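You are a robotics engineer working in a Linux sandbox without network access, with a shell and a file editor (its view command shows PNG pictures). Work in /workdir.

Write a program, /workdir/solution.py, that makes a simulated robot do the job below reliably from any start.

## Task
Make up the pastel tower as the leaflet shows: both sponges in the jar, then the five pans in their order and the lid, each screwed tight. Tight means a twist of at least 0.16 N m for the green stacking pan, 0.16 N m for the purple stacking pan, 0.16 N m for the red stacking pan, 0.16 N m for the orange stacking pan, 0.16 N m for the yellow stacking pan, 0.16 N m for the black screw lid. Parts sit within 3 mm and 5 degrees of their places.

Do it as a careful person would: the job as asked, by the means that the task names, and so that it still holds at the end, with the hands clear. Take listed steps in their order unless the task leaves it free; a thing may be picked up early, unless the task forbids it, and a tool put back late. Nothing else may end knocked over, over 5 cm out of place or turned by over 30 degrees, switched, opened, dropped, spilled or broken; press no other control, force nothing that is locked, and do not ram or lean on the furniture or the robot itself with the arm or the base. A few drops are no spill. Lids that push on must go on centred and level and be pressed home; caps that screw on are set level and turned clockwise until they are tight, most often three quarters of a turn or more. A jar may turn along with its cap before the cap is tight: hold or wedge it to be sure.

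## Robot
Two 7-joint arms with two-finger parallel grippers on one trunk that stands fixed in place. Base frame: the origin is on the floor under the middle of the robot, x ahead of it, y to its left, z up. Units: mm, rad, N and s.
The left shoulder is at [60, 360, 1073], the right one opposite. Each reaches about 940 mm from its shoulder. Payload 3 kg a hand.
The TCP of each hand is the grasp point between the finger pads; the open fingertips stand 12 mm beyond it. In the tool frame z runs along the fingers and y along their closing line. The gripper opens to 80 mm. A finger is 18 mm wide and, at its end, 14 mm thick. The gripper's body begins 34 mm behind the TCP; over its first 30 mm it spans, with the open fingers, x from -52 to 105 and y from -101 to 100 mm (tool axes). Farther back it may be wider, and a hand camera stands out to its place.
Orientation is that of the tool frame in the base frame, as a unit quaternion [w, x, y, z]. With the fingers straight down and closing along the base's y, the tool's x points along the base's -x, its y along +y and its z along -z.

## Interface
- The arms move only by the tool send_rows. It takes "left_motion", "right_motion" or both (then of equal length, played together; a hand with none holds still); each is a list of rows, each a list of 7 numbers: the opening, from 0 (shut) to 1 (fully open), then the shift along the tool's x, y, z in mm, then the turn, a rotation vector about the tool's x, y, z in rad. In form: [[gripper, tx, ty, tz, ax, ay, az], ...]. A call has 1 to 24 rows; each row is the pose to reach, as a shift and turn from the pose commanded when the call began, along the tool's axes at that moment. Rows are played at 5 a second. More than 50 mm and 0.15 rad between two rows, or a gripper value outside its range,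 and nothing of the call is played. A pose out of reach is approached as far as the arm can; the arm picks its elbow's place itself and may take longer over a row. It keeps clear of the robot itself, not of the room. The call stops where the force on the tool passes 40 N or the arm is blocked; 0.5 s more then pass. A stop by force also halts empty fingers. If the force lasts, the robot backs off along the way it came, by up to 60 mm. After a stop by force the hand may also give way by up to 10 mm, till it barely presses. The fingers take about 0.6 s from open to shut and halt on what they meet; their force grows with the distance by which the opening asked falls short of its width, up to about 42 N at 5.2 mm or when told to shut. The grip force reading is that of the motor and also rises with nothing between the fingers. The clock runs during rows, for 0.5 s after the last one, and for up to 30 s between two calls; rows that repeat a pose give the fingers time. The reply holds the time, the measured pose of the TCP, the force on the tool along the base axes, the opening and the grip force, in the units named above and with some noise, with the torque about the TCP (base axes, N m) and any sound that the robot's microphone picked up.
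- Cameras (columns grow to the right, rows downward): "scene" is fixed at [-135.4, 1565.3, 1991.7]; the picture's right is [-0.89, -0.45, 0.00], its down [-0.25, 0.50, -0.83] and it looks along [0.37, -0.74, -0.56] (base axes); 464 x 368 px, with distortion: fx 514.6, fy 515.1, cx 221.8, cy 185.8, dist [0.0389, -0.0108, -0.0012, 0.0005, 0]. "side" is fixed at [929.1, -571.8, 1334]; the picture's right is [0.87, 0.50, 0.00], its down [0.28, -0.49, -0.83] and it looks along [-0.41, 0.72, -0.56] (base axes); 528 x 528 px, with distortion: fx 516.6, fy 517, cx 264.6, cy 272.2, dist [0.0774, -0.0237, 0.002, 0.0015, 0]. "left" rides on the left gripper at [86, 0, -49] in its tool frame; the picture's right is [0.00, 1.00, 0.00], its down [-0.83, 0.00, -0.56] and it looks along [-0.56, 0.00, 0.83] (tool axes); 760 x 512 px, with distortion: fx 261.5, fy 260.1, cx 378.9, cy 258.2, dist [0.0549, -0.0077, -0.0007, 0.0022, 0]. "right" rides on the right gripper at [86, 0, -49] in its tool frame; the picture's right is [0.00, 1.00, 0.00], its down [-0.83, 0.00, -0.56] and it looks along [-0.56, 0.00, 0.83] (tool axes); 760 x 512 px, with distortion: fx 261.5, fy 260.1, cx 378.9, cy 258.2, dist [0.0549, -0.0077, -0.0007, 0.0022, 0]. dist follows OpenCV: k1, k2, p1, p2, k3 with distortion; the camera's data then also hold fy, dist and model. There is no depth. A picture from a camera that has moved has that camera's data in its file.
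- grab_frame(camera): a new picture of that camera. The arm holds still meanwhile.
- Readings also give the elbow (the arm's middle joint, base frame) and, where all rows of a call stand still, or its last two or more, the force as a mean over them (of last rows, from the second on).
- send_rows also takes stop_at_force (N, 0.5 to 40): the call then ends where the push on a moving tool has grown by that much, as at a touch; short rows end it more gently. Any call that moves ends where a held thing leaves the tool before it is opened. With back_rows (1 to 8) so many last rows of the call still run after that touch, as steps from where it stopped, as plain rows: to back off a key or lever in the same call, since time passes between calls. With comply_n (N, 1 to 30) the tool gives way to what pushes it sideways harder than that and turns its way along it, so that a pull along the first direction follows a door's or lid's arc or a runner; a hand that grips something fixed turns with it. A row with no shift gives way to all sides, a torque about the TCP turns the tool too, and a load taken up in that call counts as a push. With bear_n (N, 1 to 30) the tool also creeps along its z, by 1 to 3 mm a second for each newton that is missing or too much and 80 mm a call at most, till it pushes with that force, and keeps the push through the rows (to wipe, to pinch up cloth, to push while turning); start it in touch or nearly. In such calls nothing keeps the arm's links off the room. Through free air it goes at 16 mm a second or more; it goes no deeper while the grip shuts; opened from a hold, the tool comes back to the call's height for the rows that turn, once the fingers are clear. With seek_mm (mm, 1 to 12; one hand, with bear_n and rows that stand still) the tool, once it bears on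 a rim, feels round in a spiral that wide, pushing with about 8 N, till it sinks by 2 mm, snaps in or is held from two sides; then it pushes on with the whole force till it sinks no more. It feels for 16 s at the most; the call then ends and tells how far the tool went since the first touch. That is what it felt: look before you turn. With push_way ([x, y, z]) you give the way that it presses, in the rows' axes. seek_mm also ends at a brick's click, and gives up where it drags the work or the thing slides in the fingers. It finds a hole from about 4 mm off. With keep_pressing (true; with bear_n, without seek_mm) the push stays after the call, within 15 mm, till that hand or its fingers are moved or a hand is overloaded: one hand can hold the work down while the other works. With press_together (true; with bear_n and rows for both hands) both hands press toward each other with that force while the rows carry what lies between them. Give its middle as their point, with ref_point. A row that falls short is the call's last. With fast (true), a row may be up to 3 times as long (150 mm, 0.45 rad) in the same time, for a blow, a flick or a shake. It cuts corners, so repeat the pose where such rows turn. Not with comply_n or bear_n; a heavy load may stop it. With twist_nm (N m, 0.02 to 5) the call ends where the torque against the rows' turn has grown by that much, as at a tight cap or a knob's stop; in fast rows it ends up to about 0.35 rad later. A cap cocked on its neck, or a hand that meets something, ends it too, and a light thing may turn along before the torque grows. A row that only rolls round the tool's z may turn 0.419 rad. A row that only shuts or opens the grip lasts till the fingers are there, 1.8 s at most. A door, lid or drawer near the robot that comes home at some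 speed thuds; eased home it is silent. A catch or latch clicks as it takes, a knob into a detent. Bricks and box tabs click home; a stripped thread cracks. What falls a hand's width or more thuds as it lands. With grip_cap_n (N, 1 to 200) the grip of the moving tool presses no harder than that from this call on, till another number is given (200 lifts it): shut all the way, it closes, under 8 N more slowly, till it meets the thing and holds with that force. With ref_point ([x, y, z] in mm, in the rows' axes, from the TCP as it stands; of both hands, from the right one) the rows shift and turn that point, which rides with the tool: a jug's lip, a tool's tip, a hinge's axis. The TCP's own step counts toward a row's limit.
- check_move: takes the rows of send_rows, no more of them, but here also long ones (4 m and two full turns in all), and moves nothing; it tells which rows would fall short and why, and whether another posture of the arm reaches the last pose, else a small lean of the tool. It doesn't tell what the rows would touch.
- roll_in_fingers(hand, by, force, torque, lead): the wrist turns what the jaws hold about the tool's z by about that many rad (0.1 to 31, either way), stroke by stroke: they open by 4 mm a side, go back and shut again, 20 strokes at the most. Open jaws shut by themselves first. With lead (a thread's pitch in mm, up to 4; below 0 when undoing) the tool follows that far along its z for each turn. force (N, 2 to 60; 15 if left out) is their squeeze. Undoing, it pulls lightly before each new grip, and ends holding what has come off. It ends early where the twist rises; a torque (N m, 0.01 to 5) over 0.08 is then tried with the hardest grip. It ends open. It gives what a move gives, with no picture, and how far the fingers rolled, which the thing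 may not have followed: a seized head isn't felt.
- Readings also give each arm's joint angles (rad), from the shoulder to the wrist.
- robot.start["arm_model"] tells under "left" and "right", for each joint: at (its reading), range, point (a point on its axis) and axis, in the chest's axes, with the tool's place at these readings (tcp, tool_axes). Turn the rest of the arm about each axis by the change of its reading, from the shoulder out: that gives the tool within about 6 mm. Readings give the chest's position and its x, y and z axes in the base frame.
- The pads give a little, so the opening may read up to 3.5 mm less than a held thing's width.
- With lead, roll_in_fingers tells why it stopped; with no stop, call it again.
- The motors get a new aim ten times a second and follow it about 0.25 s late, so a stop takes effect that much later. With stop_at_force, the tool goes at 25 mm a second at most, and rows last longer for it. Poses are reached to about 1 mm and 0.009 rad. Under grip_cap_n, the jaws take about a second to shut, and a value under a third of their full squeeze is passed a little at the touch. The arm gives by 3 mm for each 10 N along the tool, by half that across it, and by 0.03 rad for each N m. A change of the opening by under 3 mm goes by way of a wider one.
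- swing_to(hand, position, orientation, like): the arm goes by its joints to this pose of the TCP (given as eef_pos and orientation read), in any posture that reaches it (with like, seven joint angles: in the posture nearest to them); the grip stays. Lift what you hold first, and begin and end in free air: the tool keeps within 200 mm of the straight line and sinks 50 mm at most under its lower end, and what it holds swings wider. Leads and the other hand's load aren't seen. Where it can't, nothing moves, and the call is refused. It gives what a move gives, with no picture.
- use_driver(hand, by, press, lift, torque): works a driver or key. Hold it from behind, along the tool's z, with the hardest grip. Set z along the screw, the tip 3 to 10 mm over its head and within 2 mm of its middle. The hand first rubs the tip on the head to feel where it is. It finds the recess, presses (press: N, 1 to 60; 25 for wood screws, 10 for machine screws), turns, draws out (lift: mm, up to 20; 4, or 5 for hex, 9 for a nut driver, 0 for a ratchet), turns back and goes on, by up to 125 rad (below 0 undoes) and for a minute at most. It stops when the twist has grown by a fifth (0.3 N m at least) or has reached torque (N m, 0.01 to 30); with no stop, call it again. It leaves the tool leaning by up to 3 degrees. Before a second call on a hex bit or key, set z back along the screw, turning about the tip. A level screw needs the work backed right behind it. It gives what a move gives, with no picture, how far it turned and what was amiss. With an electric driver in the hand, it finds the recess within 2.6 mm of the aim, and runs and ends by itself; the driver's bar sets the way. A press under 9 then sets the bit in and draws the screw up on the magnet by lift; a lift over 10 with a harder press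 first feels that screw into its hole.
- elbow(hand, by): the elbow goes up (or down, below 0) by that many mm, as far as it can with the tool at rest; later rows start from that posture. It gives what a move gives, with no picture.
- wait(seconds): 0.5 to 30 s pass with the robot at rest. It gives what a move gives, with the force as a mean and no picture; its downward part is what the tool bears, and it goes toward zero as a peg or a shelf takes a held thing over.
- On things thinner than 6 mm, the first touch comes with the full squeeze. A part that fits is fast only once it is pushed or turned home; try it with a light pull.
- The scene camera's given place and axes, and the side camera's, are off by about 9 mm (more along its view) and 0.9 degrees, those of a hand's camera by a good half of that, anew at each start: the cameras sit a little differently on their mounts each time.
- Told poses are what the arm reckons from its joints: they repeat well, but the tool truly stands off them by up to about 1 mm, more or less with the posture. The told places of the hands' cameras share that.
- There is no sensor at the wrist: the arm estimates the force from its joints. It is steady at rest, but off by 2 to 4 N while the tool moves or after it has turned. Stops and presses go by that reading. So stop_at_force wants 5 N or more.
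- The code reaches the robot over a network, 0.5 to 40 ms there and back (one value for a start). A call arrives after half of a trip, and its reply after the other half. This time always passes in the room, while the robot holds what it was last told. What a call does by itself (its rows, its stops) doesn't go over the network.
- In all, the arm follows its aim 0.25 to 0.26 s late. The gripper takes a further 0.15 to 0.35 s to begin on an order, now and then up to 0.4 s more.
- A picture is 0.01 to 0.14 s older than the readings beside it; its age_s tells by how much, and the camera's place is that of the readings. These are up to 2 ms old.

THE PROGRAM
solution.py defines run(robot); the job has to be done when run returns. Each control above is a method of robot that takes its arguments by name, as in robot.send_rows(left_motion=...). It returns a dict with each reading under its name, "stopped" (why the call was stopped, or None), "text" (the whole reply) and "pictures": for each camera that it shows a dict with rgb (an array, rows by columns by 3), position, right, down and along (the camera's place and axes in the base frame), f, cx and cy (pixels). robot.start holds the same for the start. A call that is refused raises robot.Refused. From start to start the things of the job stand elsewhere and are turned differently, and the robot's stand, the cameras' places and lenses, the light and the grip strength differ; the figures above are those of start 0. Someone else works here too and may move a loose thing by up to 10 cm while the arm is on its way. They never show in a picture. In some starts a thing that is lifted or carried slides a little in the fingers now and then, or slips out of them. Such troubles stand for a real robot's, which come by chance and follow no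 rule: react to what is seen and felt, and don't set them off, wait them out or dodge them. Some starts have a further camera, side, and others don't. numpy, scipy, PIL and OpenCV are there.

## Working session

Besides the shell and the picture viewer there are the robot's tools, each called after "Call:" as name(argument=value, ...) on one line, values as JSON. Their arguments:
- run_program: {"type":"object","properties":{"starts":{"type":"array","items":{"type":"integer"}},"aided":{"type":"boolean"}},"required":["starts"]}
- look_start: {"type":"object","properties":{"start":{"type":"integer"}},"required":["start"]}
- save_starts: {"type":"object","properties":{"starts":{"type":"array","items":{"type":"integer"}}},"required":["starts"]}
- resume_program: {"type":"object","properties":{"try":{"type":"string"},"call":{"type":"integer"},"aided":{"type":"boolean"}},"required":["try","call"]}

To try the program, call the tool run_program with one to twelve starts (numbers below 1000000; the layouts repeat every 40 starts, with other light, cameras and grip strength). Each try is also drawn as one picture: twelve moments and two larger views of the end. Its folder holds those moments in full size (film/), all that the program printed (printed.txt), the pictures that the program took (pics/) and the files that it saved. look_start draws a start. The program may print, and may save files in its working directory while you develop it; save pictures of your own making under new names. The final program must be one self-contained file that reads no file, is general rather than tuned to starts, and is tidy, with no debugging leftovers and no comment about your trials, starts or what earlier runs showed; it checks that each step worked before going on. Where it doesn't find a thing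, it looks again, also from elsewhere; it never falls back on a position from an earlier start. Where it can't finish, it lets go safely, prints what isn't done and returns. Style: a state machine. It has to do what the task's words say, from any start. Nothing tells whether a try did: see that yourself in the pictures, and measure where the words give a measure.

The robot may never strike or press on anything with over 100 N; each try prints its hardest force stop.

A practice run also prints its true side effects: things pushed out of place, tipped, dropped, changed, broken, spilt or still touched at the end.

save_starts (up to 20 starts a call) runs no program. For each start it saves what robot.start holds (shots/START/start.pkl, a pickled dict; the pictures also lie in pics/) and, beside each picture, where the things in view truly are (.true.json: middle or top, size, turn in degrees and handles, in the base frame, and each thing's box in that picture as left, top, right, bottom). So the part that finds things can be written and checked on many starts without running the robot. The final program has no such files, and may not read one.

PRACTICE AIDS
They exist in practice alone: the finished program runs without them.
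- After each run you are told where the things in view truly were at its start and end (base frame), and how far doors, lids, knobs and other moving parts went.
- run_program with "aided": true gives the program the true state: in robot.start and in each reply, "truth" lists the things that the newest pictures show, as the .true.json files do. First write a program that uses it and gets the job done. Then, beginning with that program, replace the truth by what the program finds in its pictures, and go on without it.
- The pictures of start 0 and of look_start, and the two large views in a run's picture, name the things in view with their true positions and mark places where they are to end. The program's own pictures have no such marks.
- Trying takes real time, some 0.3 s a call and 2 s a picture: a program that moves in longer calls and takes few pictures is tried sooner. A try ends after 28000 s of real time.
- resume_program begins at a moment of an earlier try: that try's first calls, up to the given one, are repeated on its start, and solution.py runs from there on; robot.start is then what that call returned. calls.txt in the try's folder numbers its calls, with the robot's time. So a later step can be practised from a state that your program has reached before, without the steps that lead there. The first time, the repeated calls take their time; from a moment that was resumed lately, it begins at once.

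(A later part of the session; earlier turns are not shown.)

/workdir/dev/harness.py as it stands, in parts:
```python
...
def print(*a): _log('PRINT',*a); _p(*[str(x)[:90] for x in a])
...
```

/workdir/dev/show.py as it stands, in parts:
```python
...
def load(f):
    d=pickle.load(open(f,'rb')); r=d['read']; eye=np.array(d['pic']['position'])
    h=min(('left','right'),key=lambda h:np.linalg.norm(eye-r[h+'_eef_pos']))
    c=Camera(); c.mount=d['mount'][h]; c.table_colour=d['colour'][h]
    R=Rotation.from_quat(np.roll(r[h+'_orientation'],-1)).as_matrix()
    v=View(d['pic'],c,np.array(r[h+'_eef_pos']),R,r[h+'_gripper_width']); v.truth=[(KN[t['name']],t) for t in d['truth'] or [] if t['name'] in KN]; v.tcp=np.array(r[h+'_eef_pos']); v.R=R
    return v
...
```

Call:
run_program(starts=[5000,5003,5006,5009,5012,5014,5018,5020,5023,5025,5027,5029])

```text
start 5000: the program ran to its end; ended at 786 s after 454 calls; force stops 0; side effects: none; picture: runs/028_start5000/film.png
truly, at the start (base frame, mm): sponge jar middle [683.0, -200.0, 757.0], turned -109.0 degrees; round tinting sponge middle [517.0, 8.0, 747.0], turned 89.0 degrees; round tinting sponge middle [772.0, 138.0, 747.0], turned 65.0 degrees; green stacking pan middle [797.0, -71.0, 750.0], turned -74.0 degrees; purple stacking pan middle [647.0, 72.0, 750.0], turned -175.0 degrees; red stacking pan middle [580.0, -143.0, 750.0], turned -175.0 degrees; orange stacking pan middle [668.0, 272.0, 750.0], turned 48.0 degrees; yellow stacking pan middle [571.0, 201.0, 750.0], turned 46.0 degrees; black screw lid middle [709.0, -69.0, 746.0], turned 31.0 degrees; small petal middle [542.0, 450.0, 772.0], turned 0.0 degrees; crepe leaf middle [664.0, 465.0, 770.0], turned 0.0 degrees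; small petal middle [542.0, 500.0, 772.0], turned 0.0 degrees
truly, at the end (base frame, mm): sponge jar middle [609.0, -38.0, 757.0], turned -175.0 degrees; round tinting sponge middle [608.0, -37.0, 765.0], turned 23.0 degrees; round tinting sponge middle [608.0, -37.0, 751.0], turned -1.0 degrees; green stacking pan middle [609.0, -38.0, 778.0], turned -56.0 degrees; purple stacking pan middle [609.0, -38.0, 792.0], turned -113.0 degrees; red stacking pan middle [609.0, -38.0, 806.0], turned 80.0 degrees; orange stacking pan middle [609.0, -38.0, 820.0], turned 65.0 degrees; yellow stacking pan middle [609.0, -38.0, 834.0], turned 171.0 degrees; black screw lid middle [609.0, -38.0, 845.0], turned -29.0 degrees; small petal middle [542.0, 450.0, 772.0], turned 0.0 degrees; small petal middle [542.0, 500.0, 772.0], turned 0.0 degrees; small petal middle [542.0, 550.0, 772.0], turned 0.0 degrees; small petal middle [542.0, 600.0, 772.0], turned 0.0 degrees; petal drying bar middle [528.0, 550.0, 750.0], turned -90.0 degrees; small petal middle [542.0, 650.0, 772.0], turned 0.0 degrees; crepe leaf middle [664.0, 465.0, 770.0], turned 0.0 degrees
Setback in bring: stopped in row 8 (right hand): the held thing left the tool; the commanded pose is now the measured one
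The tower is made up.

start 5003: the program ran to its end; ended at 728 s after 423 calls; force stops 0; side effects: none; picture: runs/028_start5003/film.png
truly, at the start (base frame, mm): sponge jar middle [603.0, -162.0, 757.0], turned 0.0 degrees; round tinting sponge middle [710.0, -131.0, 747.0], turned 166.0 degrees; round tinting sponge middle [506.0, -103.0, 747.0], turned -152.0 degrees; green stacking pan middle [757.0, -318.0, 750.0], turned -37.0 degrees; purple stacking pan middle [776.0, 5.0, 750.0], turned 131.0 degrees; red stacking pan middle [531.0, -284.0, 750.0], turned -15.0 degrees; orange stacking pan middle [738.0, 100.0, 750.0], turned -100.0 degrees; yellow stacking pan middle [565.0, 17.0, 750.0], turned 74.0 degrees; black screw lid middle [665.0, -270.0, 746.0], turned 177.0 degrees; crepe leaf middle [664.0, 315.0, 770.0], turned 0.0 degrees; small petal middle [542.0, 300.0, 772.0], turned 0.0 degrees; small petal middle [542.0, 350.0, 772.0], turned 0.0 degrees; crepe leaf middle [664.0, 385.0, 770.0], turned 0.0 degrees; petal drying bar middle [638.0, 350.0, 750.0], turned -90.0 degrees; small petal middle [542.0, 400.0, 772.0], turned 0.0 degrees; petal drying bar middle [528.0, 400.0, 750.0], turned -90.0 degrees
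truly, at the end (base frame, mm): sponge jar middle [601.0, -131.0, 757.0], turned -106.0 degrees; round tinting sponge middle [602.0, -131.0, 765.0], turned 71.0 degrees; round tinting sponge middle [602.0, -131.0, 751.0], turned 102.0 degrees; green stacking pan middle [601.0, -131.0, 778.0], turned -143.0 degrees; purple stacking pan middle [601.0, -131.0, 792.0], turned 147.0 degrees; red stacking pan middle [601.0, -131.0, 806.0], turned 175.0 degrees; orange stacking pan middle [601.0, -131.0, 820.0], turned -148.0 degrees; yellow stacking pan middle [601.0, -131.0, 834.0], turned -159.0 degrees; black screw lid middle [601.0, -131.0, 845.0], turned 124.0 degrees; small petal middle [542.0, 450.0, 772.0], turned 0.0 degrees; small petal middle [542.0, 400.0, 772.0], turned 0.0 degrees; small petal middle [542.0, 350.0, 772.0], turned 0.0 degrees; petal drying bar middle [528.0, 400.0, 750.0], turned -90.0 degrees; small petal middle [542.0, 300.0, 772.0], turned 0.0 degrees; crepe leaf middle [664.0, 385.0, 770.0], turned 0.0 degrees; large flower centre middle [648.0, 470.0, 751.0], turned -90.0 degrees
Setback in bring: stopped in row 11 (right hand): the held thing left the tool; the commanded pose is now the measured one
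The tower is made up.

start 5006: the program ran to its end; ended at 725 s after 416 calls; force stops 0; side effects: none; picture: runs/028_start5006/film.png
truly, at the start (base frame, mm): sponge jar middle [762.0, -81.0, 757.0], turned 59.0 degrees; round tinting sponge middle [668.0, -123.0, 747.0], turned -86.0 degrees; round tinting sponge middle [579.0, -95.0, 747.0], turned -168.0 degrees; green stacking pan middle [670.0, -38.0, 750.0], turned -23.0 degrees; purple stacking pan middle [504.0, -28.0, 750.0], turned 89.0 degrees; red stacking pan middle [521.0, 155.0, 750.0], turned 94.0 degrees; orange stacking pan middle [671.0, 79.0, 750.0], turned -81.0 degrees; yellow stacking pan middle [709.0, 200.0, 750.0], turned -150.0 degrees; black screw lid middle [779.0, 39.0, 746.0], turned 48.0 degrees; small petal middle [542.0, 400.0, 772.0], turned 0.0 degrees; crepe leaf middle [664.0, 415.0, 770.0], turned 0.0 degrees; small petal middle [542.0, 450.0, 772.0], turned 0.0 degrees; crepe leaf middle [664.0, 485.0, 770.0], turned 0.0 degrees; petal drying bar middle [638.0, 450.0, 750.0], turned -90.0 degrees; small petal middle [542.0, 500.0, 772.0], turned 0.0 degrees; petal drying bar middle [528.0, 500.0, 750.0], turned -90.0 degrees
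truly, at the end (base frame, mm): sponge jar middle [594.0, -181.0, 757.0], turned -84.0 degrees; round tinting sponge middle [594.0, -181.0, 751.0], turned 130.0 degrees; round tinting sponge middle [595.0, -182.0, 765.0], turned 47.0 degrees; green stacking pan middle [594.0, -181.0, 778.0], turned -163.0 degrees; purple stacking pan middle [594.0, -181.0, 792.0], turned 66.0 degrees; red stacking pan middle [594.0, -181.0, 806.0], turned -173.0 degrees; orange stacking pan middle [594.0, -181.0, 820.0], turned -177.0 degrees; yellow stacking pan middle [594.0, -181.0, 834.0], turned -69.0 degrees; black screw lid middle [594.0, -181.0, 845.0], turned -58.0 degrees; small petal middle [542.0, 450.0, 772.0], turned 0.0 degrees; small petal middle [542.0, 400.0, 772.0], turned 0.0 degrees; petal drying bar middle [528.0, 500.0, 750.0], turned -90.0 degrees; crepe leaf middle [664.0, 485.0, 770.0], turned 0.0 degrees; crepe leaf middle [664.0, 415.0, 770.0], turned 0.0 degrees; petal drying bar middle [638.0, 450.0, 750.0], turned -90.0 degrees; large flower centre middle [648.0, 570.0, 751.0], turned -90.0 degrees
The tower is made up.

start 5009: the program ran to its end; ended at 760 s after 437 calls; force stops 0; side effects: none; picture: runs/028_start5009/film.png
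truly, at the start (base frame, mm): sponge jar middle [654.0, -158.0, 757.0], turned 31.0 degrees; round tinting sponge middle [693.0, -66.0, 747.0], turned 135.0 degrees; round tinting sponge middle [753.0, -185.0, 747.0], turned 6.0 degrees; green stacking pan middle [842.0, -338.0, 750.0], turned 160.0 degrees; purple stacking pan middle [593.0, -368.0, 750.0], turned -116.0 degrees; red stacking pan middle [586.0, -253.0, 750.0], turned 27.0 degrees; orange stacking pan middle [528.0, 42.0, 750.0], turned 2.0 degrees; yellow stacking pan middle [723.0, 183.0, 750.0], turned -1.0 degrees; black screw lid middle [549.0, -55.0, 746.0], turned 26.0 degrees; crepe leaf middle [664.0, 265.0, 770.0], turned 0.0 degrees; small petal middle [542.0, 250.0, 772.0], turned 0.0 degrees; small petal middle [542.0, 300.0, 772.0], turned 0.0 degrees; crepe leaf middle [664.0, 335.0, 770.0], turned 0.0 degrees; petal drying bar middle [638.0, 300.0, 750.0], turned -90.0 degrees; small petal middle [542.0, 350.0, 772.0], turned 0.0 degrees; petal drying bar middle [528.0, 350.0, 750.0], turned -90.0 degrees
truly, at the end (base frame, mm): sponge jar middle [683.0, 12.0, 757.0], turned 156.0 degrees; round tinting sponge middle [683.0, 11.0, 765.0], turned -102.0 degrees; round tinting sponge middle [683.0, 11.0, 751.0], turned 128.0 degrees; green stacking pan middle [683.0, 12.0, 778.0], turned -64.0 degrees; purple stacking pan middle [683.0, 12.0, 792.0], turned 137.0 degrees; red stacking pan middle [683.0, 12.0, 806.0], turned -22.0 degrees; orange stacking pan middle [683.0, 12.0, 820.0], turned 16.0 degrees; yellow stacking pan middle [683.0, 12.0, 834.0], turned -10.0 degrees; black screw lid middle [683.0, 12.0, 845.0], turned -23.0 degrees; small petal middle [542.0, 450.0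, 772.0], turned 0.0 degrees; small petal middle [542.0, 300.0, 772.0], turned 0.0 degrees; petal drying bar middle [528.0, 350.0, 750.0], turned -90.0 degrees; small petal middle [542.0, 250.0, 772.0], turned 0.0 degrees; crepe leaf middle [664.0, 335.0, 770.0], turned 0.0 degrees; large flower centre middle [648.0, 420.0, 751.0], turned -90.0 degrees; flower stand middle [663.0, 600.0, 816.0], turned -90.0 degrees
The tower is made up.

start 5012: the program ran to its end; ended at 790 s after 456 calls; force stops 0; side effects: none; picture: runs/028_start5012/film.png
truly, at the start (base frame, mm): sponge jar middle [568.0, 138.0, 757.0], turned -27.0 degrees; round tinting sponge middle [693.0, -3.0, 747.0], turned -155.0 degrees; round tinting sponge middle [748.0, 81.0, 747.0], turned 74.0 degrees; green stacking pan middle [712.0, -171.0, 750.0], turned 160.0 degrees; purple stacking pan middle [672.0, 75.0, 750.0], turned -73.0 degrees; red stacking pan middle [808.0, -186.0, 750.0], turned 154.0 degrees; orange stacking pan middle [837.0, 93.0, 750.0], turned 169.0 degrees; yellow stacking pan middle [758.0, 210.0, 750.0], turned 179.0 degrees; black screw lid middle [617.0, -33.0, 746.0], turned -173.0 degrees; small petal middle [592.0, 400.0, 772.0], turned 0.0 degrees; small petal middle [592.0, 450.0, 772.0], turned 0.0 degrees; crepe leaf middle [714.0, 415.0, 770.0], turned 0.0 degrees; small petal middle [592.0, 500.0, 772.0], turned 0.0 degrees; petal drying bar middle [578.0, 500.0, 750.0], turned -90.0 degrees; petal drying bar middle [688.0, 450.0, 750.0], turned -90.0 degrees; crepe leaf middle [714.0, 485.0, 770.0], turned 0.0 degrees
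truly, at the end (base frame, mm): sponge jar middle [576.0, 176.0, 757.0], turned -114.0 degrees; round tinting sponge middle [578.0, 177.0, 765.0], turned 118.0 degrees; round tinting sponge middle [577.0, 178.0, 751.0], turned -13.0 degrees; green stacking pan middle [576.0, 176.0, 778.0], turned 78.0 degrees; purple stacking pan middle [576.0, 176.0, 792.0], turned -30.0 degrees; red stacking pan middle [576.0, 176.0, 806.0], turned -1.0 degrees; orange stacking pan middle [576.0, 176.0, 820.0], turned 168.0 degrees; yellow stacking pan middle [576.0, 176.0, 834.0], turned -31.0 degrees; black screw lid middle [576.0, 176.0, 845.0], turned 134.0 degrees; small petal middle [592.0, 450.0, 772.0], turned 0.0 degrees; small petal middle [592.0, 400.0, 772.0], turned 0.0 degrees; small petal middle [592.0, 500.0, 772.0], turned 0.0 degrees; small petal middle [592.0, 550.0, 772.0], turned 0.0 degrees; petal drying bar middle [578.0, 500.0, 750.0], turned -90.0 degrees; small petal middle [592.0, 600.0, 772.0], turned 0.0 degrees; crepe leaf middle [714.0, 415.0, 770.0], turned 0.0 degrees
Setback in bring: stopped in row 10 (right hand): the held thing left the tool; the commanded pose is now the measured one
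The red pan does not sit true in the fingers; it is taken afresh.
The tower is made up.

start 5014: the program ran to its end; ended at 845 s after 481 calls; force stops 0; side effects: none; picture: runs/028_start5014/film.png
truly, at the start (base frame, mm): sponge jar middle [737.0, -98.0, 757.0], turned 4.0 degrees; round tinting sponge middle [793.0, 132.0, 747.0], turned -146.0 degrees; round tinting sponge middle [824.0, 5.0, 747.0], turned 64.0 degrees; green stacking pan middle [749.0, -198.0, 750.0], turned 66.0 degrees; purple stacking pan middle [668.0, 328.0, 750.0], turned -87.0 degrees; red stacking pan middle [558.0, 254.0, 750.0], turned -66.0 degrees; orange stacking pan middle [607.0, 8.0, 750.0], turned 162.0 degrees; yellow stacking pan middle [704.0, 109.0, 750.0], turned -39.0 degrees; black screw lid middle [548.0, -115.0, 746.0], turned -37.0 degrees; small petal middle [542.0, 450.0, 772.0], turned 0.0 degrees; crepe leaf middle [664.0, 465.0, 770.0], turned 0.0 degrees; small petal middle [542.0, 500.0, 772.0], turned 0.0 degrees; petal drying bar middle [638.0, 500.0, 750.0], turned -90.0 degrees; crepe leaf middle [664.0, 535.0, 770.0], turned 0.0 degrees; small petal middle [542.0, 550.0, 772.0], turned 0.0 degrees
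truly, at the end (base frame, mm): sponge jar middle [680.0, -114.0, 757.0], turned -173.0 degrees; round tinting sponge middle [678.0, -112.0, 751.0], turned 35.0 degrees; green stacking pan middle [680.0, -114.0, 778.0], turned -99.0 degrees; purple stacking pan middle [680.0, -114.0, 792.0], turned -132.0 degrees; red stacking pan middle [680.0, -114.0, 806.0], turned 75.0 degrees; orange stacking pan middle [680.0, -114.0, 820.0], turned 96.0 degrees; yellow stacking pan middle [680.0, -114.0, 834.0], turned 69.0 degrees; black screw lid middle [680.0, -114.0, 845.0], turned -118.0 degrees; small petal middle [542.0, 450.0, 772.0], turned 0.0 degrees; small petal middle [542.0, 500.0, 772.0], turned 0.0 degrees; small petal middle [542.0, 550.0, 772.0], turned 0.0 degrees; small petal middle [542.0, 600.0, 772.0], turned 0.0 degrees; petal drying bar middle [528.0, 550.0, 750.0], turned -90.0 degrees; small petal middle [542.0, 650.0, 772.0], turned 0.0 degrees; crepe leaf middle [664.0, 465.0, 770.0], turned 0.0 degrees; crepe leaf middle [664.0, 535.0, 770.0], turned 0.0 degrees
The purple pan does not sit true in the fingers; it is taken afresh.
The red pan does not sit true in the fingers; it is taken afresh.
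Setback in bring: stopped in row 8 (left hand): the held thing left the tool; the commanded pose is now the measured one
The tower is made up.

start 5018: the program ran to its end; ended at 756 s after 437 calls; force stops 0; side effects: none; picture: runs/028_start5018/film.png
truly, at the start (base frame, mm): sponge jar middle [675.0, -109.0, 757.0], turned -136.0 degrees; round tinting sponge middle [584.0, -189.0, 747.0], turned 39.0 degrees; round tinting sponge middle [467.0, 48.0, 747.0], turned 176.0 degrees; green stacking pan middle [675.0, -253.0, 750.0], turned 99.0 degrees; purple stacking pan middle [712.0, -6.0, 750.0], turned -84.0 degrees; red stacking pan middle [424.0, -46.0, 750.0], turned 12.0 degrees; orange stacking pan middle [529.0, -100.0, 750.0], turned 25.0 degrees; yellow stacking pan middle [543.0, 144.0, 750.0], turned -91.0 degrees; black screw lid middle [459.0, -293.0, 746.0], turned 21.0 degrees; crepe leaf middle [614.0, 315.0, 770.0], turned 0.0 degrees; small petal middle [492.0, 300.0, 772.0], turned 0.0 degrees; crepe leaf middle [614.0, 385.0, 770.0], turned 0.0 degrees; petal drying bar middle [588.0, 350.0, 750.0], turned -90.0 degrees; small petal middle [492.0, 350.0, 772.0], turned 0.0 degrees; small petal middle [492.0, 400.0, 772.0], turned 0.0 degrees; leaflet middle [924.0, -111.0, 873.0], turned -103.0 degrees
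truly, at the end (base frame, mm): sponge jar middle [579.0, 13.0, 757.0], turned 17.0 degrees; round tinting sponge middle [579.0, 14.0, 751.0], turned -168.0 degrees; round tinting sponge middle [580.0, 14.0, 765.0], turned -31.0 degrees; green stacking pan middle [579.0, 13.0, 778.0], turned -104.0 degrees; purple stacking pan middle [579.0, 13.0, 792.0], turned 126.0 degrees; red stacking pan middle [579.0, 13.0, 806.0], turned -17.0 degrees; orange stacking pan middle [579.0, 13.0, 820.0], turned 59.0 degrees; yellow stacking pan middle [579.0, 13.0, 834.0], turned 67.0 degrees; black screw lid middle [579.0, 13.0, 845.0], turned -29.0 degrees; small petal middle [492.0, 450.0, 772.0], turned 0.0 degrees; small petal middle [492.0, 400.0, 772.0], turned 0.0 degrees; small petal middle [492.0, 500.0, 772.0], turned 0.0 degrees; small petal middle [492.0, 350.0, 772.0], turned 0.0 degrees; petal drying bar middle [478.0, 400.0, 750.0], turned -90.0 degrees; small petal middle [492.0, 300.0, 772.0], turned 0.0 degrees; crepe leaf middle [614.0, 385.0, 770.0], turned 0.0 degrees
The tower is made up.

start 5020: the program ran to its end; ended at 766 s after 443 calls; force stops 0; side effects: none; picture: runs/028_start5020/film.png
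truly, at the start (base frame, mm): sponge jar middle [849.0, -322.0, 757.0], turned -17.0 degrees; round tinting sponge middle [801.0, -100.0, 747.0], turned 40.0 degrees; round tinting sponge middle [722.0, -271.0, 747.0], turned 36.0 degrees; green stacking pan middle [817.0, -224.0, 750.0], turned 59.0 degrees; purple stacking pan middle [672.0, 11.0, 750.0], turned 117.0 degrees; red stacking pan middle [776.0, 31.0, 750.0], turned -56.0 degrees; orange stacking pan middle [647.0, 108.0, 750.0], turned 67.0 degrees; yellow stacking pan middle [784.0, 163.0, 750.0], turned -41.0 degrees; black screw lid middle [626.0, -257.0, 746.0], turned 16.0 degrees; small petal middle [642.0, 300.0, 772.0], turned 0.0 degrees; small petal middle [642.0, 350.0, 772.0], turned 0.0 degrees; crepe leaf middle [764.0, 315.0, 770.0], turned 0.0 degrees; small petal middle [642.0, 400.0, 772.0], turned 0.0 degrees
truly, at the end (base frame, mm): sponge jar middle [627.0, -125.0, 757.0], turned -60.0 degrees; round tinting sponge middle [627.0, -124.0, 765.0], turned -4.0 degrees; round tinting sponge middle [628.0, -125.0, 751.0], turned -8.0 degrees; green stacking pan middle [627.0, -125.0, 778.0], turned 31.0 degrees; purple stacking pan middle [627.0, -125.0, 792.0], turned 149.0 degrees; red stacking pan middle [627.0, -125.0, 806.0], turned 98.0 degrees; orange stacking pan middle [627.0, -125.0, 820.0], turned 42.0 degrees; yellow stacking pan middle [627.0, -125.0, 834.0], turned 107.0 degrees; black screw lid middle [627.0, -125.0, 845.0], turned -39.0 degrees; small petal middle [642.0, 450.0, 772.0], turned 0.0 degrees; small petal middle [642.0, 500.0, 772.0], turned 0.0 degrees; small petal middle [642.0, 400.0, 772.0], turned 0.0 degrees; small petal middle [642.0,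 350.0, 772.0], turned 0.0 degrees; petal drying bar middle [628.0, 400.0, 750.0], turned -90.0 degrees; small petal middle [642.0, 300.0, 772.0], turned 0.0 degrees; crepe leaf middle [764.0, 385.0, 770.0], turned 0.0 degrees
The green pan does not sit true in the fingers; it is taken afresh.
The tower is made up.

start 5023: the program ran to its end; ended at 699 s after 403 calls; force stops 0; side effects: none; picture: runs/028_start5023/film.png
truly, at the start (base frame, mm): sponge jar middle [667.0, -32.0, 757.0], turned -100.0 degrees; round tinting sponge middle [554.0, 188.0, 747.0], turned 12.0 degrees; round tinting sponge middle [555.0, -107.0, 747.0], turned 77.0 degrees; green stacking pan middle [697.0, -177.0, 750.0], turned 163.0 degrees; purple stacking pan middle [770.0, -37.0, 750.0], turned -1.0 degrees; red stacking pan middle [826.0, -216.0, 750.0], turned -81.0 degrees; orange stacking pan middle [559.0, 15.0, 750.0], turned 161.0 degrees; yellow stacking pan middle [548.0, -177.0, 750.0], turned 3.0 degrees; black screw lid middle [753.0, 82.0, 746.0], turned -76.0 degrees; small petal middle [542.0, 400.0, 772.0], turned 0.0 degrees; small petal middle [542.0, 450.0, 772.0], turned 0.0 degrees; crepe leaf middle [664.0, 415.0, 770.0], turned 0.0 degrees; petal drying bar middle [638.0, 450.0, 750.0], turned -90.0 degrees; small petal middle [542.0, 500.0, 772.0], turned 0.0 degrees; crepe leaf middle [664.0, 485.0, 770.0], turned 0.0 degrees; petal drying bar middle [528.0, 500.0, 750.0], turned -90.0 degrees
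truly, at the end (base frame, mm): sponge jar middle [623.0, 138.0, 757.0], turned -92.0 degrees; round tinting sponge middle [622.0, 139.0, 751.0], turned 21.0 degrees; round tinting sponge middle [623.0, 139.0, 765.0], turned 85.0 degrees; green stacking pan middle [623.0, 138.0, 778.0], turned 174.0 degrees; purple stacking pan middle [623.0, 138.0, 792.0], turned -146.0 degrees; red stacking pan middle [623.0, 138.0, 806.0], turned -127.0 degrees; orange stacking pan middle [623.0, 138.0, 820.0], turned 164.0 degrees; yellow stacking pan middle [623.0, 138.0, 834.0], turned 159.0 degrees; black screw lid middle [623.0, 138.0, 845.0], turned -161.0 degrees; small petal middle [542.0, 450.0, 772.0], turned 0.0 degrees; small petal middle [542.0, 400.0, 772.0], turned 0.0 degrees; small petal middle [542.0, 500.0, 772.0], turned 0.0 degrees; small petal middle [542.0, 550.0, 772.0], turned 0.0 degrees; petal drying bar middle [528.0, 500.0, 750.0], turned -90.0 degrees; small petal middle [542.0, 600.0, 772.0], turned 0.0 degrees; crepe leaf middle [664.0, 415.0, 770.0], turned 0.0 degrees
The tower is made up.

start 5025: the program ran to its end; ended at 647 s after 379 calls; force stops 0; side effects: none; picture: runs/028_start5025/film.png
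truly, at the start (base frame, mm): sponge jar middle [536.0, -95.0, 757.0], turned 135.0 degrees; round tinting sponge middle [490.0, -15.0, 747.0], turned 1.0 degrees; round tinting sponge middle [630.0, -175.0, 747.0], turned -86.0 degrees; green stacking pan middle [600.0, -285.0, 750.0], turned 88.0 degrees; purple stacking pan middle [632.0, -19.0, 750.0], turned 150.0 degrees; red stacking pan middle [722.0, -143.0, 750.0], turned 171.0 degrees; orange stacking pan middle [725.0, 179.0, 750.0], turned -82.0 degrees; yellow stacking pan middle [478.0, 92.0, 750.0], turned 100.0 degrees; black screw lid middle [647.0, 83.0, 746.0], turned -121.0 degrees; crepe leaf middle [614.0, 315.0, 770.0], turned 0.0 degrees; small petal middle [492.0, 300.0, 772.0], turned 0.0 degrees; small petal middle [492.0, 350.0, 772.0], turned 0.0 degrees; crepe leaf middle [614.0, 385.0, 770.0], turned 0.0 degrees; petal drying bar middle [588.0, 350.0, 750.0], turned -90.0 degrees; small petal middle [492.0, 400.0, 772.0], turned 0.0 degrees; small petal middle [492.0, 450.0, 772.0], turned 0.0 degrees
truly, at the end (base frame, mm): sponge jar middle [541.0, -148.0, 757.0], turned -67.0 degrees; round tinting sponge middle [541.0, -148.0, 751.0], turned 160.0 degrees; round tinting sponge middle [541.0, -148.0, 765.0], turned 73.0 degrees; green stacking pan middle [541.0, -148.0, 778.0], turned -105.0 degrees; purple stacking pan middle [541.0, -148.0, 792.0], turned 79.0 degrees; red stacking pan middle [541.0, -148.0, 806.0], turned -53.0 degrees; orange stacking pan middle [541.0, -148.0, 820.0], turned 100.0 degrees; yellow stacking pan middle [541.0, -148.0, 834.0], turned 101.0 degrees; black screw lid middle [541.0, -148.0, 845.0], turned 60.0 degrees; small petal middle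 [492.0, 450.0, 772.0], turned 0.0 degrees; small petal middle [492.0, 500.0, 772.0], turned 0.0 degrees; small petal middle [492.0, 400.0, 772.0], turned 0.0 degrees; small petal middle [492.0, 350.0, 772.0], turned 0.0 degrees; petal drying bar middle [478.0, 400.0, 750.0], turned -90.0 degrees; small petal middle [492.0, 300.0, 772.0], turned 0.0 degrees; crepe leaf middle [614.0, 385.0, 770.0], turned 0.0 degrees
The tower is made up.

start 5027: the program ran to its end; ended at 855 s after 481 calls; force stops 0; side effects: none; picture: runs/028_start5027/film.png
truly, at the start (base frame, mm): sponge jar middle [740.0, 105.0, 757.0], turned 32.0 degrees; round tinting sponge middle [619.0, 23.0, 747.0], turned -68.0 degrees; round tinting sponge middle [732.0, -62.0, 747.0], turned 178.0 degrees; green stacking pan middle [707.0, -220.0, 750.0], turned -79.0 degrees; purple stacking pan middle [643.0, -51.0, 750.0], turned -104.0 degrees; red stacking pan middle [612.0, -209.0, 750.0], turned 106.0 degrees; orange stacking pan middle [797.0, 276.0, 750.0], turned 52.0 degrees; yellow stacking pan middle [860.0, 10.0, 750.0], turned 161.0 degrees; black screw lid middle [817.0, -80.0, 746.0], turned -52.0 degrees; small petal middle [642.0, 400.0, 772.0], turned 0.0 degrees; small petal middle [642.0, 450.0, 772.0], turned 0.0 degrees; small petal middle [642.0, 500.0, 772.0], turned 0.0 degrees; crepe leaf middle [764.0, 415.0, 770.0], turned 0.0 degrees; petal drying bar middle [628.0, 500.0, 750.0], turned -90.0 degrees; small petal middle [642.0, 550.0, 772.0], turned 0.0 degrees; petal drying bar middle [738.0, 450.0, 750.0], turned -90.0 degrees
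truly, at the end (base frame, mm): sponge jar middle [658.0, 91.0, 757.0], turned 152.0 degrees; round tinting sponge middle [659.0, 90.0, 765.0], turned 51.0 degrees; round tinting sponge middle [659.0, 90.0, 751.0], turned -63.0 degrees; green stacking pan middle [658.0, 91.0, 778.0], turned 45.0 degrees; purple stacking pan middle [658.0, 91.0, 792.0], turned 82.0 degrees; red stacking pan middle [658.0, 91.0, 806.0], turned 54.0 degrees; orange stacking pan middle [658.0, 91.0, 820.0], turned 62.0 degrees; yellow stacking pan middle [658.0, 91.0, 834.0], turned -50.0 degrees; black screw lid middle [658.0, 91.0, 845.0], turned -108.0 degrees; small petal middle [642.0, 450.0, 772.0], turned 0.0 degrees; small petal middle [642.0, 400.0, 772.0], turned 0.0 degrees; small petal middle [642.0, 500.0, 772.0], turned 0.0 degrees; small petal middle [642.0, 550.0, 772.0], turned 0.0 degrees; petal drying bar middle [628.0, 500.0, 750.0], turned -90.0 degrees; small petal middle [642.0, 600.0, 772.0], turned 0.0 degrees; crepe leaf middle [764.0, 415.0, 770.0], turned 0.0 degrees
The tower is made up.

start 5029: the program ran to its end; ended at 689 s after 399 calls; force stops 0; side effects: none; picture: runs/028_start5029/film.png
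truly, at the start (base frame, mm): sponge jar middle [588.0, -218.0, 757.0], turned 73.0 degrees; round tinting sponge middle [514.0, 14.0, 747.0], turned -25.0 degrees; round tinting sponge middle [723.0, -269.0, 747.0], turned -3.0 degrees; green stacking pan middle [752.0, -355.0, 750.0], turned 80.0 degrees; purple stacking pan middle [492.0, 115.0, 750.0], turned -17.0 degrees; red stacking pan middle [607.0, -306.0, 750.0], turned 142.0 degrees; orange stacking pan middle [630.0, 45.0, 750.0], turned -41.0 degrees; yellow stacking pan middle [732.0, 19.0, 750.0], turned 24.0 degrees; black screw lid middle [617.0, -122.0, 746.0], turned 48.0 degrees; small petal middle [492.0, 250.0, 772.0], turned 0.0 degrees; crepe leaf middle [614.0, 265.0, 770.0], turned 0.0 degrees; small petal middle [492.0, 300.0, 772.0], turned 0.0 degrees; petal drying bar middle [588.0, 300.0, 750.0], turned -90.0 degrees; crepe leaf middle [614.0, 335.0, 770.0], turned 0.0 degrees; small petal middle [492.0, 350.0, 772.0], turned 0.0 degrees; petal drying bar middle [478.0, 350.0, 750.0], turned -90.0 degrees
truly, at the end (base frame, mm): sponge jar middle [492.0, -57.0, 757.0], turned -123.0 degrees; round tinting sponge middle [492.0, -57.0, 765.0], turned 134.0 degrees; round tinting sponge middle [493.0, -57.0, 751.0], turned 155.0 degrees; green stacking pan middle [492.0, -57.0, 778.0], turned -114.0 degrees; purple stacking pan middle [492.0, -57.0, 792.0], turned -51.0 degrees; red stacking pan middle [492.0, -57.0, 806.0], turned -114.0 degrees; orange stacking pan middle [492.0, -57.0, 820.0], turned -168.0 degrees; yellow stacking pan middle [492.0, -57.0, 835.0], turned 79.0 degrees; black screw lid middle [492.0, -57.0, 845.0], turned -72.0 degrees; small petal middle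 [492.0, 450.0, 772.0], turned 0.0 degrees; small petal middle [492.0, 400.0, 772.0], turned 0.0 degrees; small petal middle [492.0, 350.0, 772.0], turned 0.0 degrees; small petal middle [492.0, 300.0, 772.0], turned 0.0 degrees; petal drying bar middle [478.0, 350.0, 750.0], turned -90.0 degrees; small petal middle [492.0, 250.0, 772.0], turned 0.0 degrees; crepe leaf middle [614.0, 335.0, 770.0], turned 0.0 degrees
The tower is made up.
```

```bash
cd /workdir; md5sum solution.py solution_final_028.py runs/028_start5029/solution.py; ls runs/028_start5014/pics/*.png | xargs -n1 basename | tr '\n' ' '; echo; ls runs/028_start5029/pics/*.png | tail -6; python - <<'E'
from PIL import Image, ImageDraw
import glob,os
fs=[f for f in sorted(glob.glob('runs/028_start5014/pics/*.png')) if 55<=int(os.path.basename(f)[:3])<=175]
W=Image.new('RGB',(1500,250*((len(fs)+5)//6)))
for i,f in enumerate(fs):
    m=Image.open(f).crop((230,100,530,400)).resize((250,250)); ImageDraw.Draw(m).text((4,4),os.path.basename(f),fill=(255,255,0))
    W.paste(m,((i%6)*250,(i//6)*250))
W.save('/tmp/m5014.png')
E
```

```text
ce782e2c9234d8256e94ca84a9217f88  solution.py
ce782e2c9234d8256e94ca84a9217f88  solution_final_028.py
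ce782e2c9234d8256e94ca84a9217f88  runs/028_start5029/solution.py
000_left.png 000_right.png 000_scene.png 000_side.png 004_left.png 007_left.png 009_left.png 012_left.png 017_right.png 020_right.png 022_right.png 025_right.png 029_right.png 033_right.png 035_right.png 042_left.png 045_left.png 048_left.png 053_left.png 059_left.png 069_right.png 078_right.png 088_left.png 095_left.png 097_left.png 104_left.png 115_left.png 119_left.png 122_left.png 131_left.png 145_right.png 151_right.png 153_right.png 172_right.png 193_right.png 198_left.png 205_left.png 208_left.png 210_left.png 217_left.png 221_left.png 223_left.png 238_left.png 259_left.png 263_left.png 266_left.png 270_left.png 274_left.png 276_left.png 281_left.png 288_left.png 290_left.png 306_left.png 325_left.png 329_left.png 336_left.png 342_left.png 344_left.png 346_left.png 348_left.png 353_right.png 355_right.png 357_right.png 359_right.png 367_left.png 374_left.png 376_left.png 393_left.png 414_left.png 418_left.png 424_left.png 426_left.png 440_left.png 458_left.png 463_right.png 469_right.png 472_right.png 487_right.png 509_right.png 529_right.png 
runs/028_start5029/pics/397_left.png
runs/028_start5029/pics/402_right.png
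runs/028_start5029/pics/409_right.png
runs/028_start5029/pics/411_right.png
runs/028_start5029/pics/425_right.png
runs/028_start5029/pics/444_right.png
```

View /tmp/m5014.png

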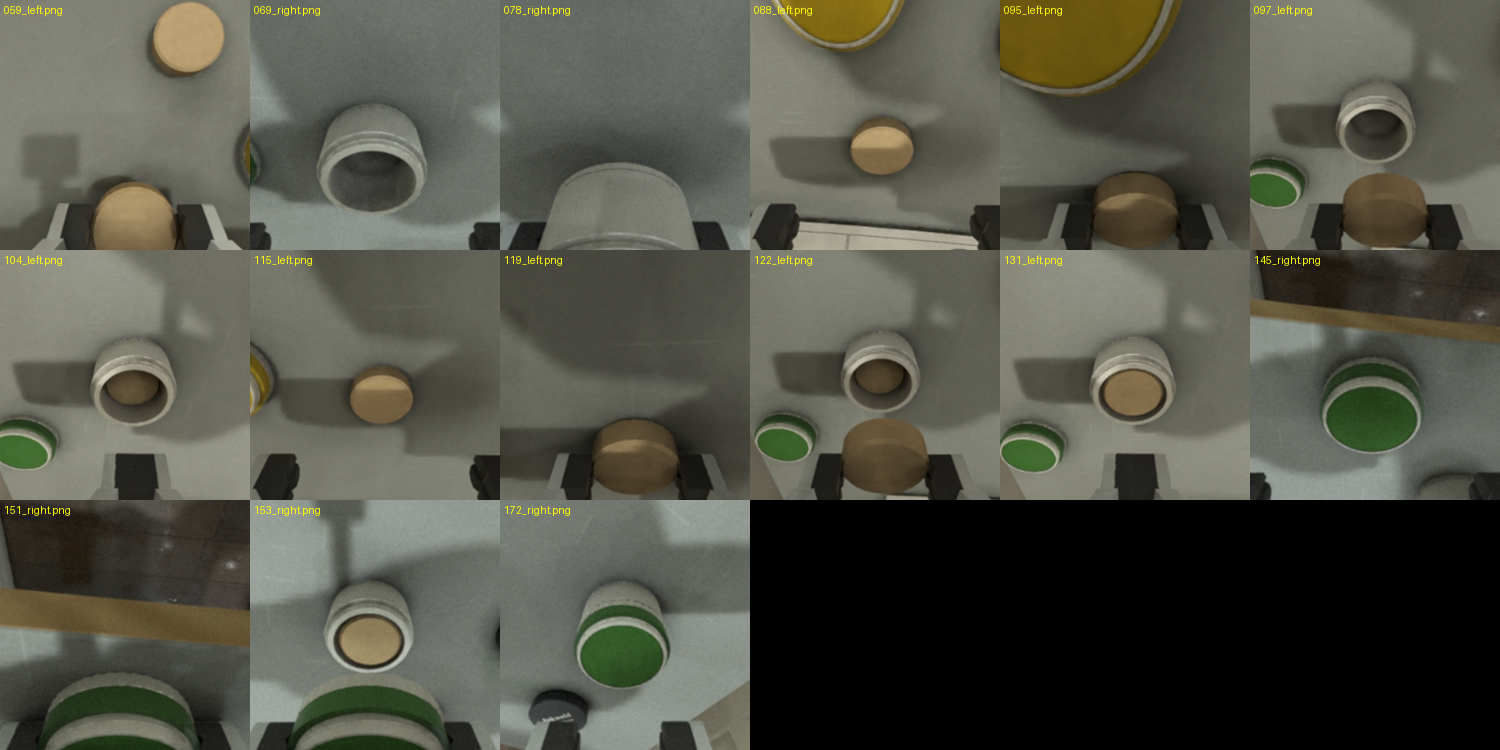

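```bash
cd /workdir; python - <<'E'
import glob,os,json,numpy as np
d='runs/028_start5029'
calls=[l.split() for l in open(d+'/calls.txt')]
g=[c[0] for c in calls if c[-1]=='grab_frame']
fs=[f for f in sorted(glob.glob(d+'/pics/*.json')) if '/000_' not in f]
print(len(g),len(fs),calls[-1])
for c,f in list(zip(g,fs))[18:]:
    j=json.load(open(f)); j=j.get('camera',j)
    p=np.array(j['position']); r=np.array(j['right']); dn=np.array(j['down']); al=np.array(j['along'])
    x=-0.83*dn-0.56*al; tcp=p-86*x/np.linalg.norm(x)-[0,0,49]
    print(c,os.path.basename(f),tcp.round(0),round(np.degrees(np.arctan2(-r[0],r[1]))))
E
cat > solution.py <<'E'
def run(robot):
    for t in robot.start.get("truth") or []:
        if "pan" in t["name"] or "jar" in t["name"] or "lid" in t["name"]:
            print(t["name"][:6], t["centre"], t["yaw"], t["tilt"])
E
```

```text
57 57 ['399', '689.0', 's', 'swing_to']
62 078_right.json [ 722. -268.  759.] -3
64 081_right.json [493. -48. 844.] -3
71 089_right.json [491. -49. 830.] -3
82 102_left.json [514.  15. 808.] 34
88 109_left.json [514.  13. 759.] 34
90 112_left.json [492. -49. 845.] 34
96 118_left.json [492. -51. 830.] 34
109 134_right.json [ 737. -334.  800.] 127
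116 142_right.json [ 720. -286.  776.] 127
122 149_right.json [ 735. -305.  804.] 148
127 154_right.json [ 736. -305.  754.] 148
130 158_right.json [493. -50. 839.] 148
145 175_right.json [492. -50. 844.] -132
165 197_right.json [492. -51. 844.] -67
170 202_left.json [491. 115. 804.] -44
175 208_left.json [492. 115. 756.] -44
177 210_left.json [491. -52. 855.] -44
192 227_left.json [492. -53. 859.] 60
212 248_left.json [490. -53. 859.] 124
217 254_right.json [ 608. -305.  803.] 115
222 259_right.json [ 608. -306.  755.] 115
224 261_right.json [490. -53. 869.] 115
238 277_right.json [489. -52. 873.] -132
255 295_right.json [490. -54. 872.] -68
260 300_left.json [631.  43. 803.] 0
266 307_left.json [631.  44. 755.] 0
268 309_left.json [489. -53. 883.] 0
284 326_left.json [491. -54. 887.] 59
302 345_left.json [492. -53. 886.] 124
306 349_left.json [733.  19. 804.] 2
312 356_left.json [732.  19. 755.] 2
314 358_left.json [492. -56. 897.] 2
330 375_left.json [492. -55. 901.] 59
351 397_left.json [491. -55. 900.] 124
356 402_right.json [ 618. -123.  804.] 114
362 409_right.json [ 616. -121.  755.] 115
364 411_right.json [493. -57. 911.] 115
378 425_right.json [492. -57. 907.] -133
396 444_right.json [492. -57. 908.] -68
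```

Call:
resume_program(try="028_start5029", call=130, aided=true)

```text
start 5029: the program ran to its end; ended at 217 s after 0 calls; force stops 0; side effects: tower green is still touched; picture: runs/029_start5029/film.png
truly, at the start (base frame, mm): sponge jar middle [588.0, -218.0, 757.0], turned 73.0 degrees; round tinting sponge middle [514.0, 14.0, 747.0], turned -25.0 degrees; round tinting sponge middle [723.0, -269.0, 747.0], turned -3.0 degrees; green stacking pan middle [752.0, -355.0, 750.0], turned 80.0 degrees; purple stacking pan middle [492.0, 115.0, 750.0], turned -17.0 degrees; red stacking pan middle [607.0, -306.0, 750.0], turned 142.0 degrees; orange stacking pan middle [630.0, 45.0, 750.0], turned -41.0 degrees; yellow stacking pan middle [732.0, 19.0, 750.0], turned 24.0 degrees; black screw lid middle [617.0, -122.0, 746.0], turned 48.0 degrees; small petal middle [492.0, 250.0, 772.0], turned 0.0 degrees; crepe leaf middle [614.0, 265.0, 770.0], turned 0.0 degrees; small petal middle [492.0, 300.0, 772.0], turned 0.0 degrees; petal drying bar middle [588.0, 300.0, 750.0], turned -90.0 degrees; crepe leaf middle [614.0, 335.0, 770.0], turned 0.0 degrees; small petal middle [492.0, 350.0, 772.0], turned 0.0 degrees; petal drying bar middle [478.0, 350.0, 750.0], turned -90.0 degrees
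truly, at the end (base frame, mm): sponge jar middle [492.0, -51.0, 757.0], turned 78.0 degrees; round tinting sponge middle [492.0, -50.0, 765.0], turned -24.0 degrees; round tinting sponge middle [492.0, -51.0, 751.0], turned -3.0 degrees; green stacking pan middle [494.0, -51.0, 835.0], turned 80.0 degrees; purple stacking pan middle [492.0, 115.0, 750.0], turned -17.0 degrees; red stacking pan middle [607.0, -306.0, 750.0], turned 142.0 degrees; orange stacking pan middle [630.0, 45.0, 750.0], turned -41.0 degrees; yellow stacking pan middle [732.0, 19.0, 750.0], turned 24.0 degrees; black screw lid middle [617.0, -122.0, 746.0], turned 48.0 degrees; small petal middle [492.0, 450.0, 772.0], turned 0.0 degrees; small petal middle [492.0, 400.0, 772.0], turned 0.0 degrees; small petal middle [492.0, 350.0, 772.0], turned 0.0 degrees; small petal middle [492.0, 300.0, 772.0], turned 0.0 degrees; small petal middle [492.0, 250.0, 772.0], turned 0.0 degrees; petal drying bar middle [478.0, 350.0, 750.0], turned -90.0 degrees; crepe leaf middle [614.0, 265.0, 770.0], turned 0.0 degrees
sponge [492.0, -51.0, 757.0] 78.0 0
green  [494.0, -51.0, 835.0] 80.0 0
purple [492.0, 115.0, 750.0] -17.0 0
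red st [607.0, -306.0, 750.0] 142.0 0
orange [630.0, 45.0, 750.0] -41.0 0
yellow [732.0, 19.0, 750.0] 24.0 0
black  [617.0, -122.0, 746.0] 48.0 0
```

Call:
resume_program(try="028_start5029", call=177, aided=true)

```text
start 5029: the program ran to its end; ended at 299 s after 0 calls; force stops 0; side effects: tower purple is still touched; picture: runs/030_start5029/film.png
truly, at the start (base frame, mm): sponge jar middle [588.0, -218.0, 757.0], turned 73.0 degrees; round tinting sponge middle [514.0, 14.0, 747.0], turned -25.0 degrees; round tinting sponge middle [723.0, -269.0, 747.0], turned -3.0 degrees; green stacking pan middle [752.0, -355.0, 750.0], turned 80.0 degrees; purple stacking pan middle [492.0, 115.0, 750.0], turned -17.0 degrees; red stacking pan middle [607.0, -306.0, 750.0], turned 142.0 degrees; orange stacking pan middle [630.0, 45.0, 750.0], turned -41.0 degrees; yellow stacking pan middle [732.0, 19.0, 750.0], turned 24.0 degrees; black screw lid middle [617.0, -122.0, 746.0], turned 48.0 degrees; small petal middle [492.0, 250.0, 772.0], turned 0.0 degrees; crepe leaf middle [614.0, 265.0, 770.0], turned 0.0 degrees; small petal middle [492.0, 300.0, 772.0], turned 0.0 degrees; petal drying bar middle [588.0, 300.0, 750.0], turned -90.0 degrees; crepe leaf middle [614.0, 335.0, 770.0], turned 0.0 degrees; small petal middle [492.0, 350.0, 772.0], turned 0.0 degrees; petal drying bar middle [478.0, 350.0, 750.0], turned -90.0 degrees
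truly, at the end (base frame, mm): sponge jar middle [491.0, -52.0, 757.0], turned -81.0 degrees; round tinting sponge middle [492.0, -52.0, 765.0], turned 176.0 degrees; green stacking pan middle [491.0, -52.0, 778.0], turned -73.0 degrees; purple stacking pan middle [491.0, -52.0, 849.0], turned -17.0 degrees; red stacking pan middle [607.0, -306.0, 750.0], turned 142.0 degrees; orange stacking pan middle [630.0, 45.0, 750.0], turned -41.0 degrees; yellow stacking pan middle [732.0, 19.0, 750.0], turned 24.0 degrees; black screw lid middle [617.0, -122.0, 746.0], turned 48.0 degrees; small petal middle [492.0, 250.0, 772.0], turned 0.0 degrees; crepe leaf middle [614.0, 265.0, 770.0], turned 0.0 degrees; small petal middle [492.0, 300.0, 772.0], turned 0.0 degrees; petal drying bar middle [588.0, 300.0, 750.0], turned -90.0 degrees; small petal middle [492.0, 350.0, 772.0], turned 0.0 degrees; crepe leaf middle [614.0, 335.0, 770.0], turned 0.0 degrees; petal drying bar middle [478.0, 350.0, 750.0], turned -90.0 degrees; leaflet middle [917.0, -80.0, 873.0], turned -85.0 degrees
sponge [491.0, -52.0, 757.0] -81.0 0
green  [491.0, -52.0, 778.0] -73.0 0
purple [491.0, -52.0, 849.0] -17.0 0
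red st [607.0, -306.0, 750.0] 142.0 0
orange [630.0, 45.0, 750.0] -41.0 0
yellow [732.0, 19.0, 750.0] 24.0 0
black  [617.0, -122.0, 746.0] 48.0 0
```

Call:
resume_program(try="028_start5029", call=224, aided=true)

```text
start 5029: the program ran to its end; ended at 382 s after 0 calls; force stops 0; side effects: tower red is still touched; picture: runs/031_start5029/film.png
truly, at the start (base frame, mm): sponge jar middle [588.0, -218.0, 757.0], turned 73.0 degrees; round tinting sponge middle [514.0, 14.0, 747.0], turned -25.0 degrees; round tinting sponge middle [723.0, -269.0, 747.0], turned -3.0 degrees; green stacking pan middle [752.0, -355.0, 750.0], turned 80.0 degrees; purple stacking pan middle [492.0, 115.0, 750.0], turned -17.0 degrees; red stacking pan middle [607.0, -306.0, 750.0], turned 142.0 degrees; orange stacking pan middle [630.0, 45.0, 750.0], turned -41.0 degrees; yellow stacking pan middle [732.0, 19.0, 750.0], turned 24.0 degrees; black screw lid middle [617.0, -122.0, 746.0], turned 48.0 degrees; small petal middle [492.0, 250.0, 772.0], turned 0.0 degrees; crepe leaf middle [614.0, 265.0, 770.0], turned 0.0 degrees; small petal middle [492.0, 300.0, 772.0], turned 0.0 degrees; petal drying bar middle [588.0, 300.0, 750.0], turned -90.0 degrees; crepe leaf middle [614.0, 335.0, 770.0], turned 0.0 degrees; small petal middle [492.0, 350.0, 772.0], turned 0.0 degrees; petal drying bar middle [478.0, 350.0, 750.0], turned -90.0 degrees
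truly, at the end (base frame, mm): sponge jar middle [490.0, -53.0, 757.0], turned 136.0 degrees; green stacking pan middle [490.0, -53.0, 778.0], turned 144.0 degrees; purple stacking pan middle [490.0, -53.0, 792.0], turned -147.0 degrees; red stacking pan middle [491.0, -53.0, 864.0], turned 142.0 degrees; orange stacking pan middle [630.0, 45.0, 750.0], turned -41.0 degrees; yellow stacking pan middle [732.0, 19.0, 750.0], turned 24.0 degrees; black screw lid middle [617.0, -122.0, 746.0], turned 48.0 degrees; small petal middle [492.0, 450.0, 772.0], turned 0.0 degrees; small petal middle [492.0, 400.0, 772.0], turned 0.0 degrees; small petal middle [492.0, 350.0, 772.0], turned 0.0 degrees; small petal middle [492.0, 300.0, 772.0], turned 0.0 degrees; petal drying bar middle [478.0, 350.0, 750.0], turned -90.0 degrees; small petal middle [492.0, 250.0, 772.0], turned 0.0 degrees; crepe leaf middle [614.0, 335.0, 770.0], turned 0.0 degrees; large flower centre middle [598.0, 420.0, 751.0], turned -90.0 degrees; crepe leaf middle [614.0, 265.0, 770.0], turned 0.0 degrees
sponge [490.0, -53.0, 757.0] 136.0 0
green  [490.0, -53.0, 778.0] 144.0 0
purple [490.0, -53.0, 792.0] -147.0 0
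red st [491.0, -53.0, 864.0] 142.0 1
orange [630.0, 45.0, 750.0] -41.0 0
yellow [732.0, 19.0, 750.0] 24.0 0
black  [617.0, -122.0, 746.0] 48.0 0
```

Call:
resume_program(try="028_start5029", call=268, aided=true)

```text
start 5029: the program ran to its end; ended at 458 s after 0 calls; force stops 0; side effects: tower orange is still touched; picture: runs/032_start5029/film.png
truly, at the start (base frame, mm): sponge jar middle [588.0, -218.0, 757.0], turned 73.0 degrees; round tinting sponge middle [514.0, 14.0, 747.0], turned -25.0 degrees; round tinting sponge middle [723.0, -269.0, 747.0], turned -3.0 degrees; green stacking pan middle [752.0, -355.0, 750.0], turned 80.0 degrees; purple stacking pan middle [492.0, 115.0, 750.0], turned -17.0 degrees; red stacking pan middle [607.0, -306.0, 750.0], turned 142.0 degrees; orange stacking pan middle [630.0, 45.0, 750.0], turned -41.0 degrees; yellow stacking pan middle [732.0, 19.0, 750.0], turned 24.0 degrees; black screw lid middle [617.0, -122.0, 746.0], turned 48.0 degrees; small petal middle [492.0, 250.0, 772.0], turned 0.0 degrees; crepe leaf middle [614.0, 265.0, 770.0], turned 0.0 degrees; small petal middle [492.0, 300.0, 772.0], turned 0.0 degrees; petal drying bar middle [588.0, 300.0, 750.0], turned -90.0 degrees; crepe leaf middle [614.0, 335.0, 770.0], turned 0.0 degrees; small petal middle [492.0, 350.0, 772.0], turned 0.0 degrees; petal drying bar middle [478.0, 350.0, 750.0], turned -90.0 degrees
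truly, at the end (base frame, mm): sponge jar middle [490.0, -53.0, 757.0], turned 9.0 degrees; green stacking pan middle [490.0, -53.0, 778.0], turned 17.0 degrees; purple stacking pan middle [490.0, -53.0, 792.0], turned 83.0 degrees; red stacking pan middle [490.0, -53.0, 806.0], turned 22.0 degrees; orange stacking pan middle [488.0, -53.0, 877.0], turned -41.0 degrees; yellow stacking pan middle [732.0, 19.0, 750.0], turned 24.0 degrees; black screw lid middle [617.0, -122.0, 746.0], turned 48.0 degrees; small petal middle [492.0, 250.0, 772.0], turned 0.0 degrees; crepe leaf middle [614.0, 265.0, 770.0], turned 0.0 degrees; small petal middle [492.0, 300.0, 772.0], turned 0.0 degrees; petal drying bar middle [588.0, 300.0, 750.0], turned -90.0 degrees; small petal middle [492.0, 350.0, 772.0], turned 0.0 degrees; crepe leaf middle [614.0, 335.0, 770.0], turned 0.0 degrees; petal drying bar middle [478.0, 350.0, 750.0], turned -90.0 degrees; leaflet middle [917.0, -80.0, 873.0], turned -85.0 degrees
sponge [490.0, -53.0, 757.0] 9.0 0
green  [490.0, -53.0, 778.0] 17.0 0
purple [490.0, -53.0, 792.0] 83.0 0
red st [490.0, -53.0, 806.0] 22.0 0
orange [488.0, -53.0, 877.0] -41.0 0
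yellow [732.0, 19.0, 750.0] 24.0 0
black  [617.0, -122.0, 746.0] 48.0 0
```

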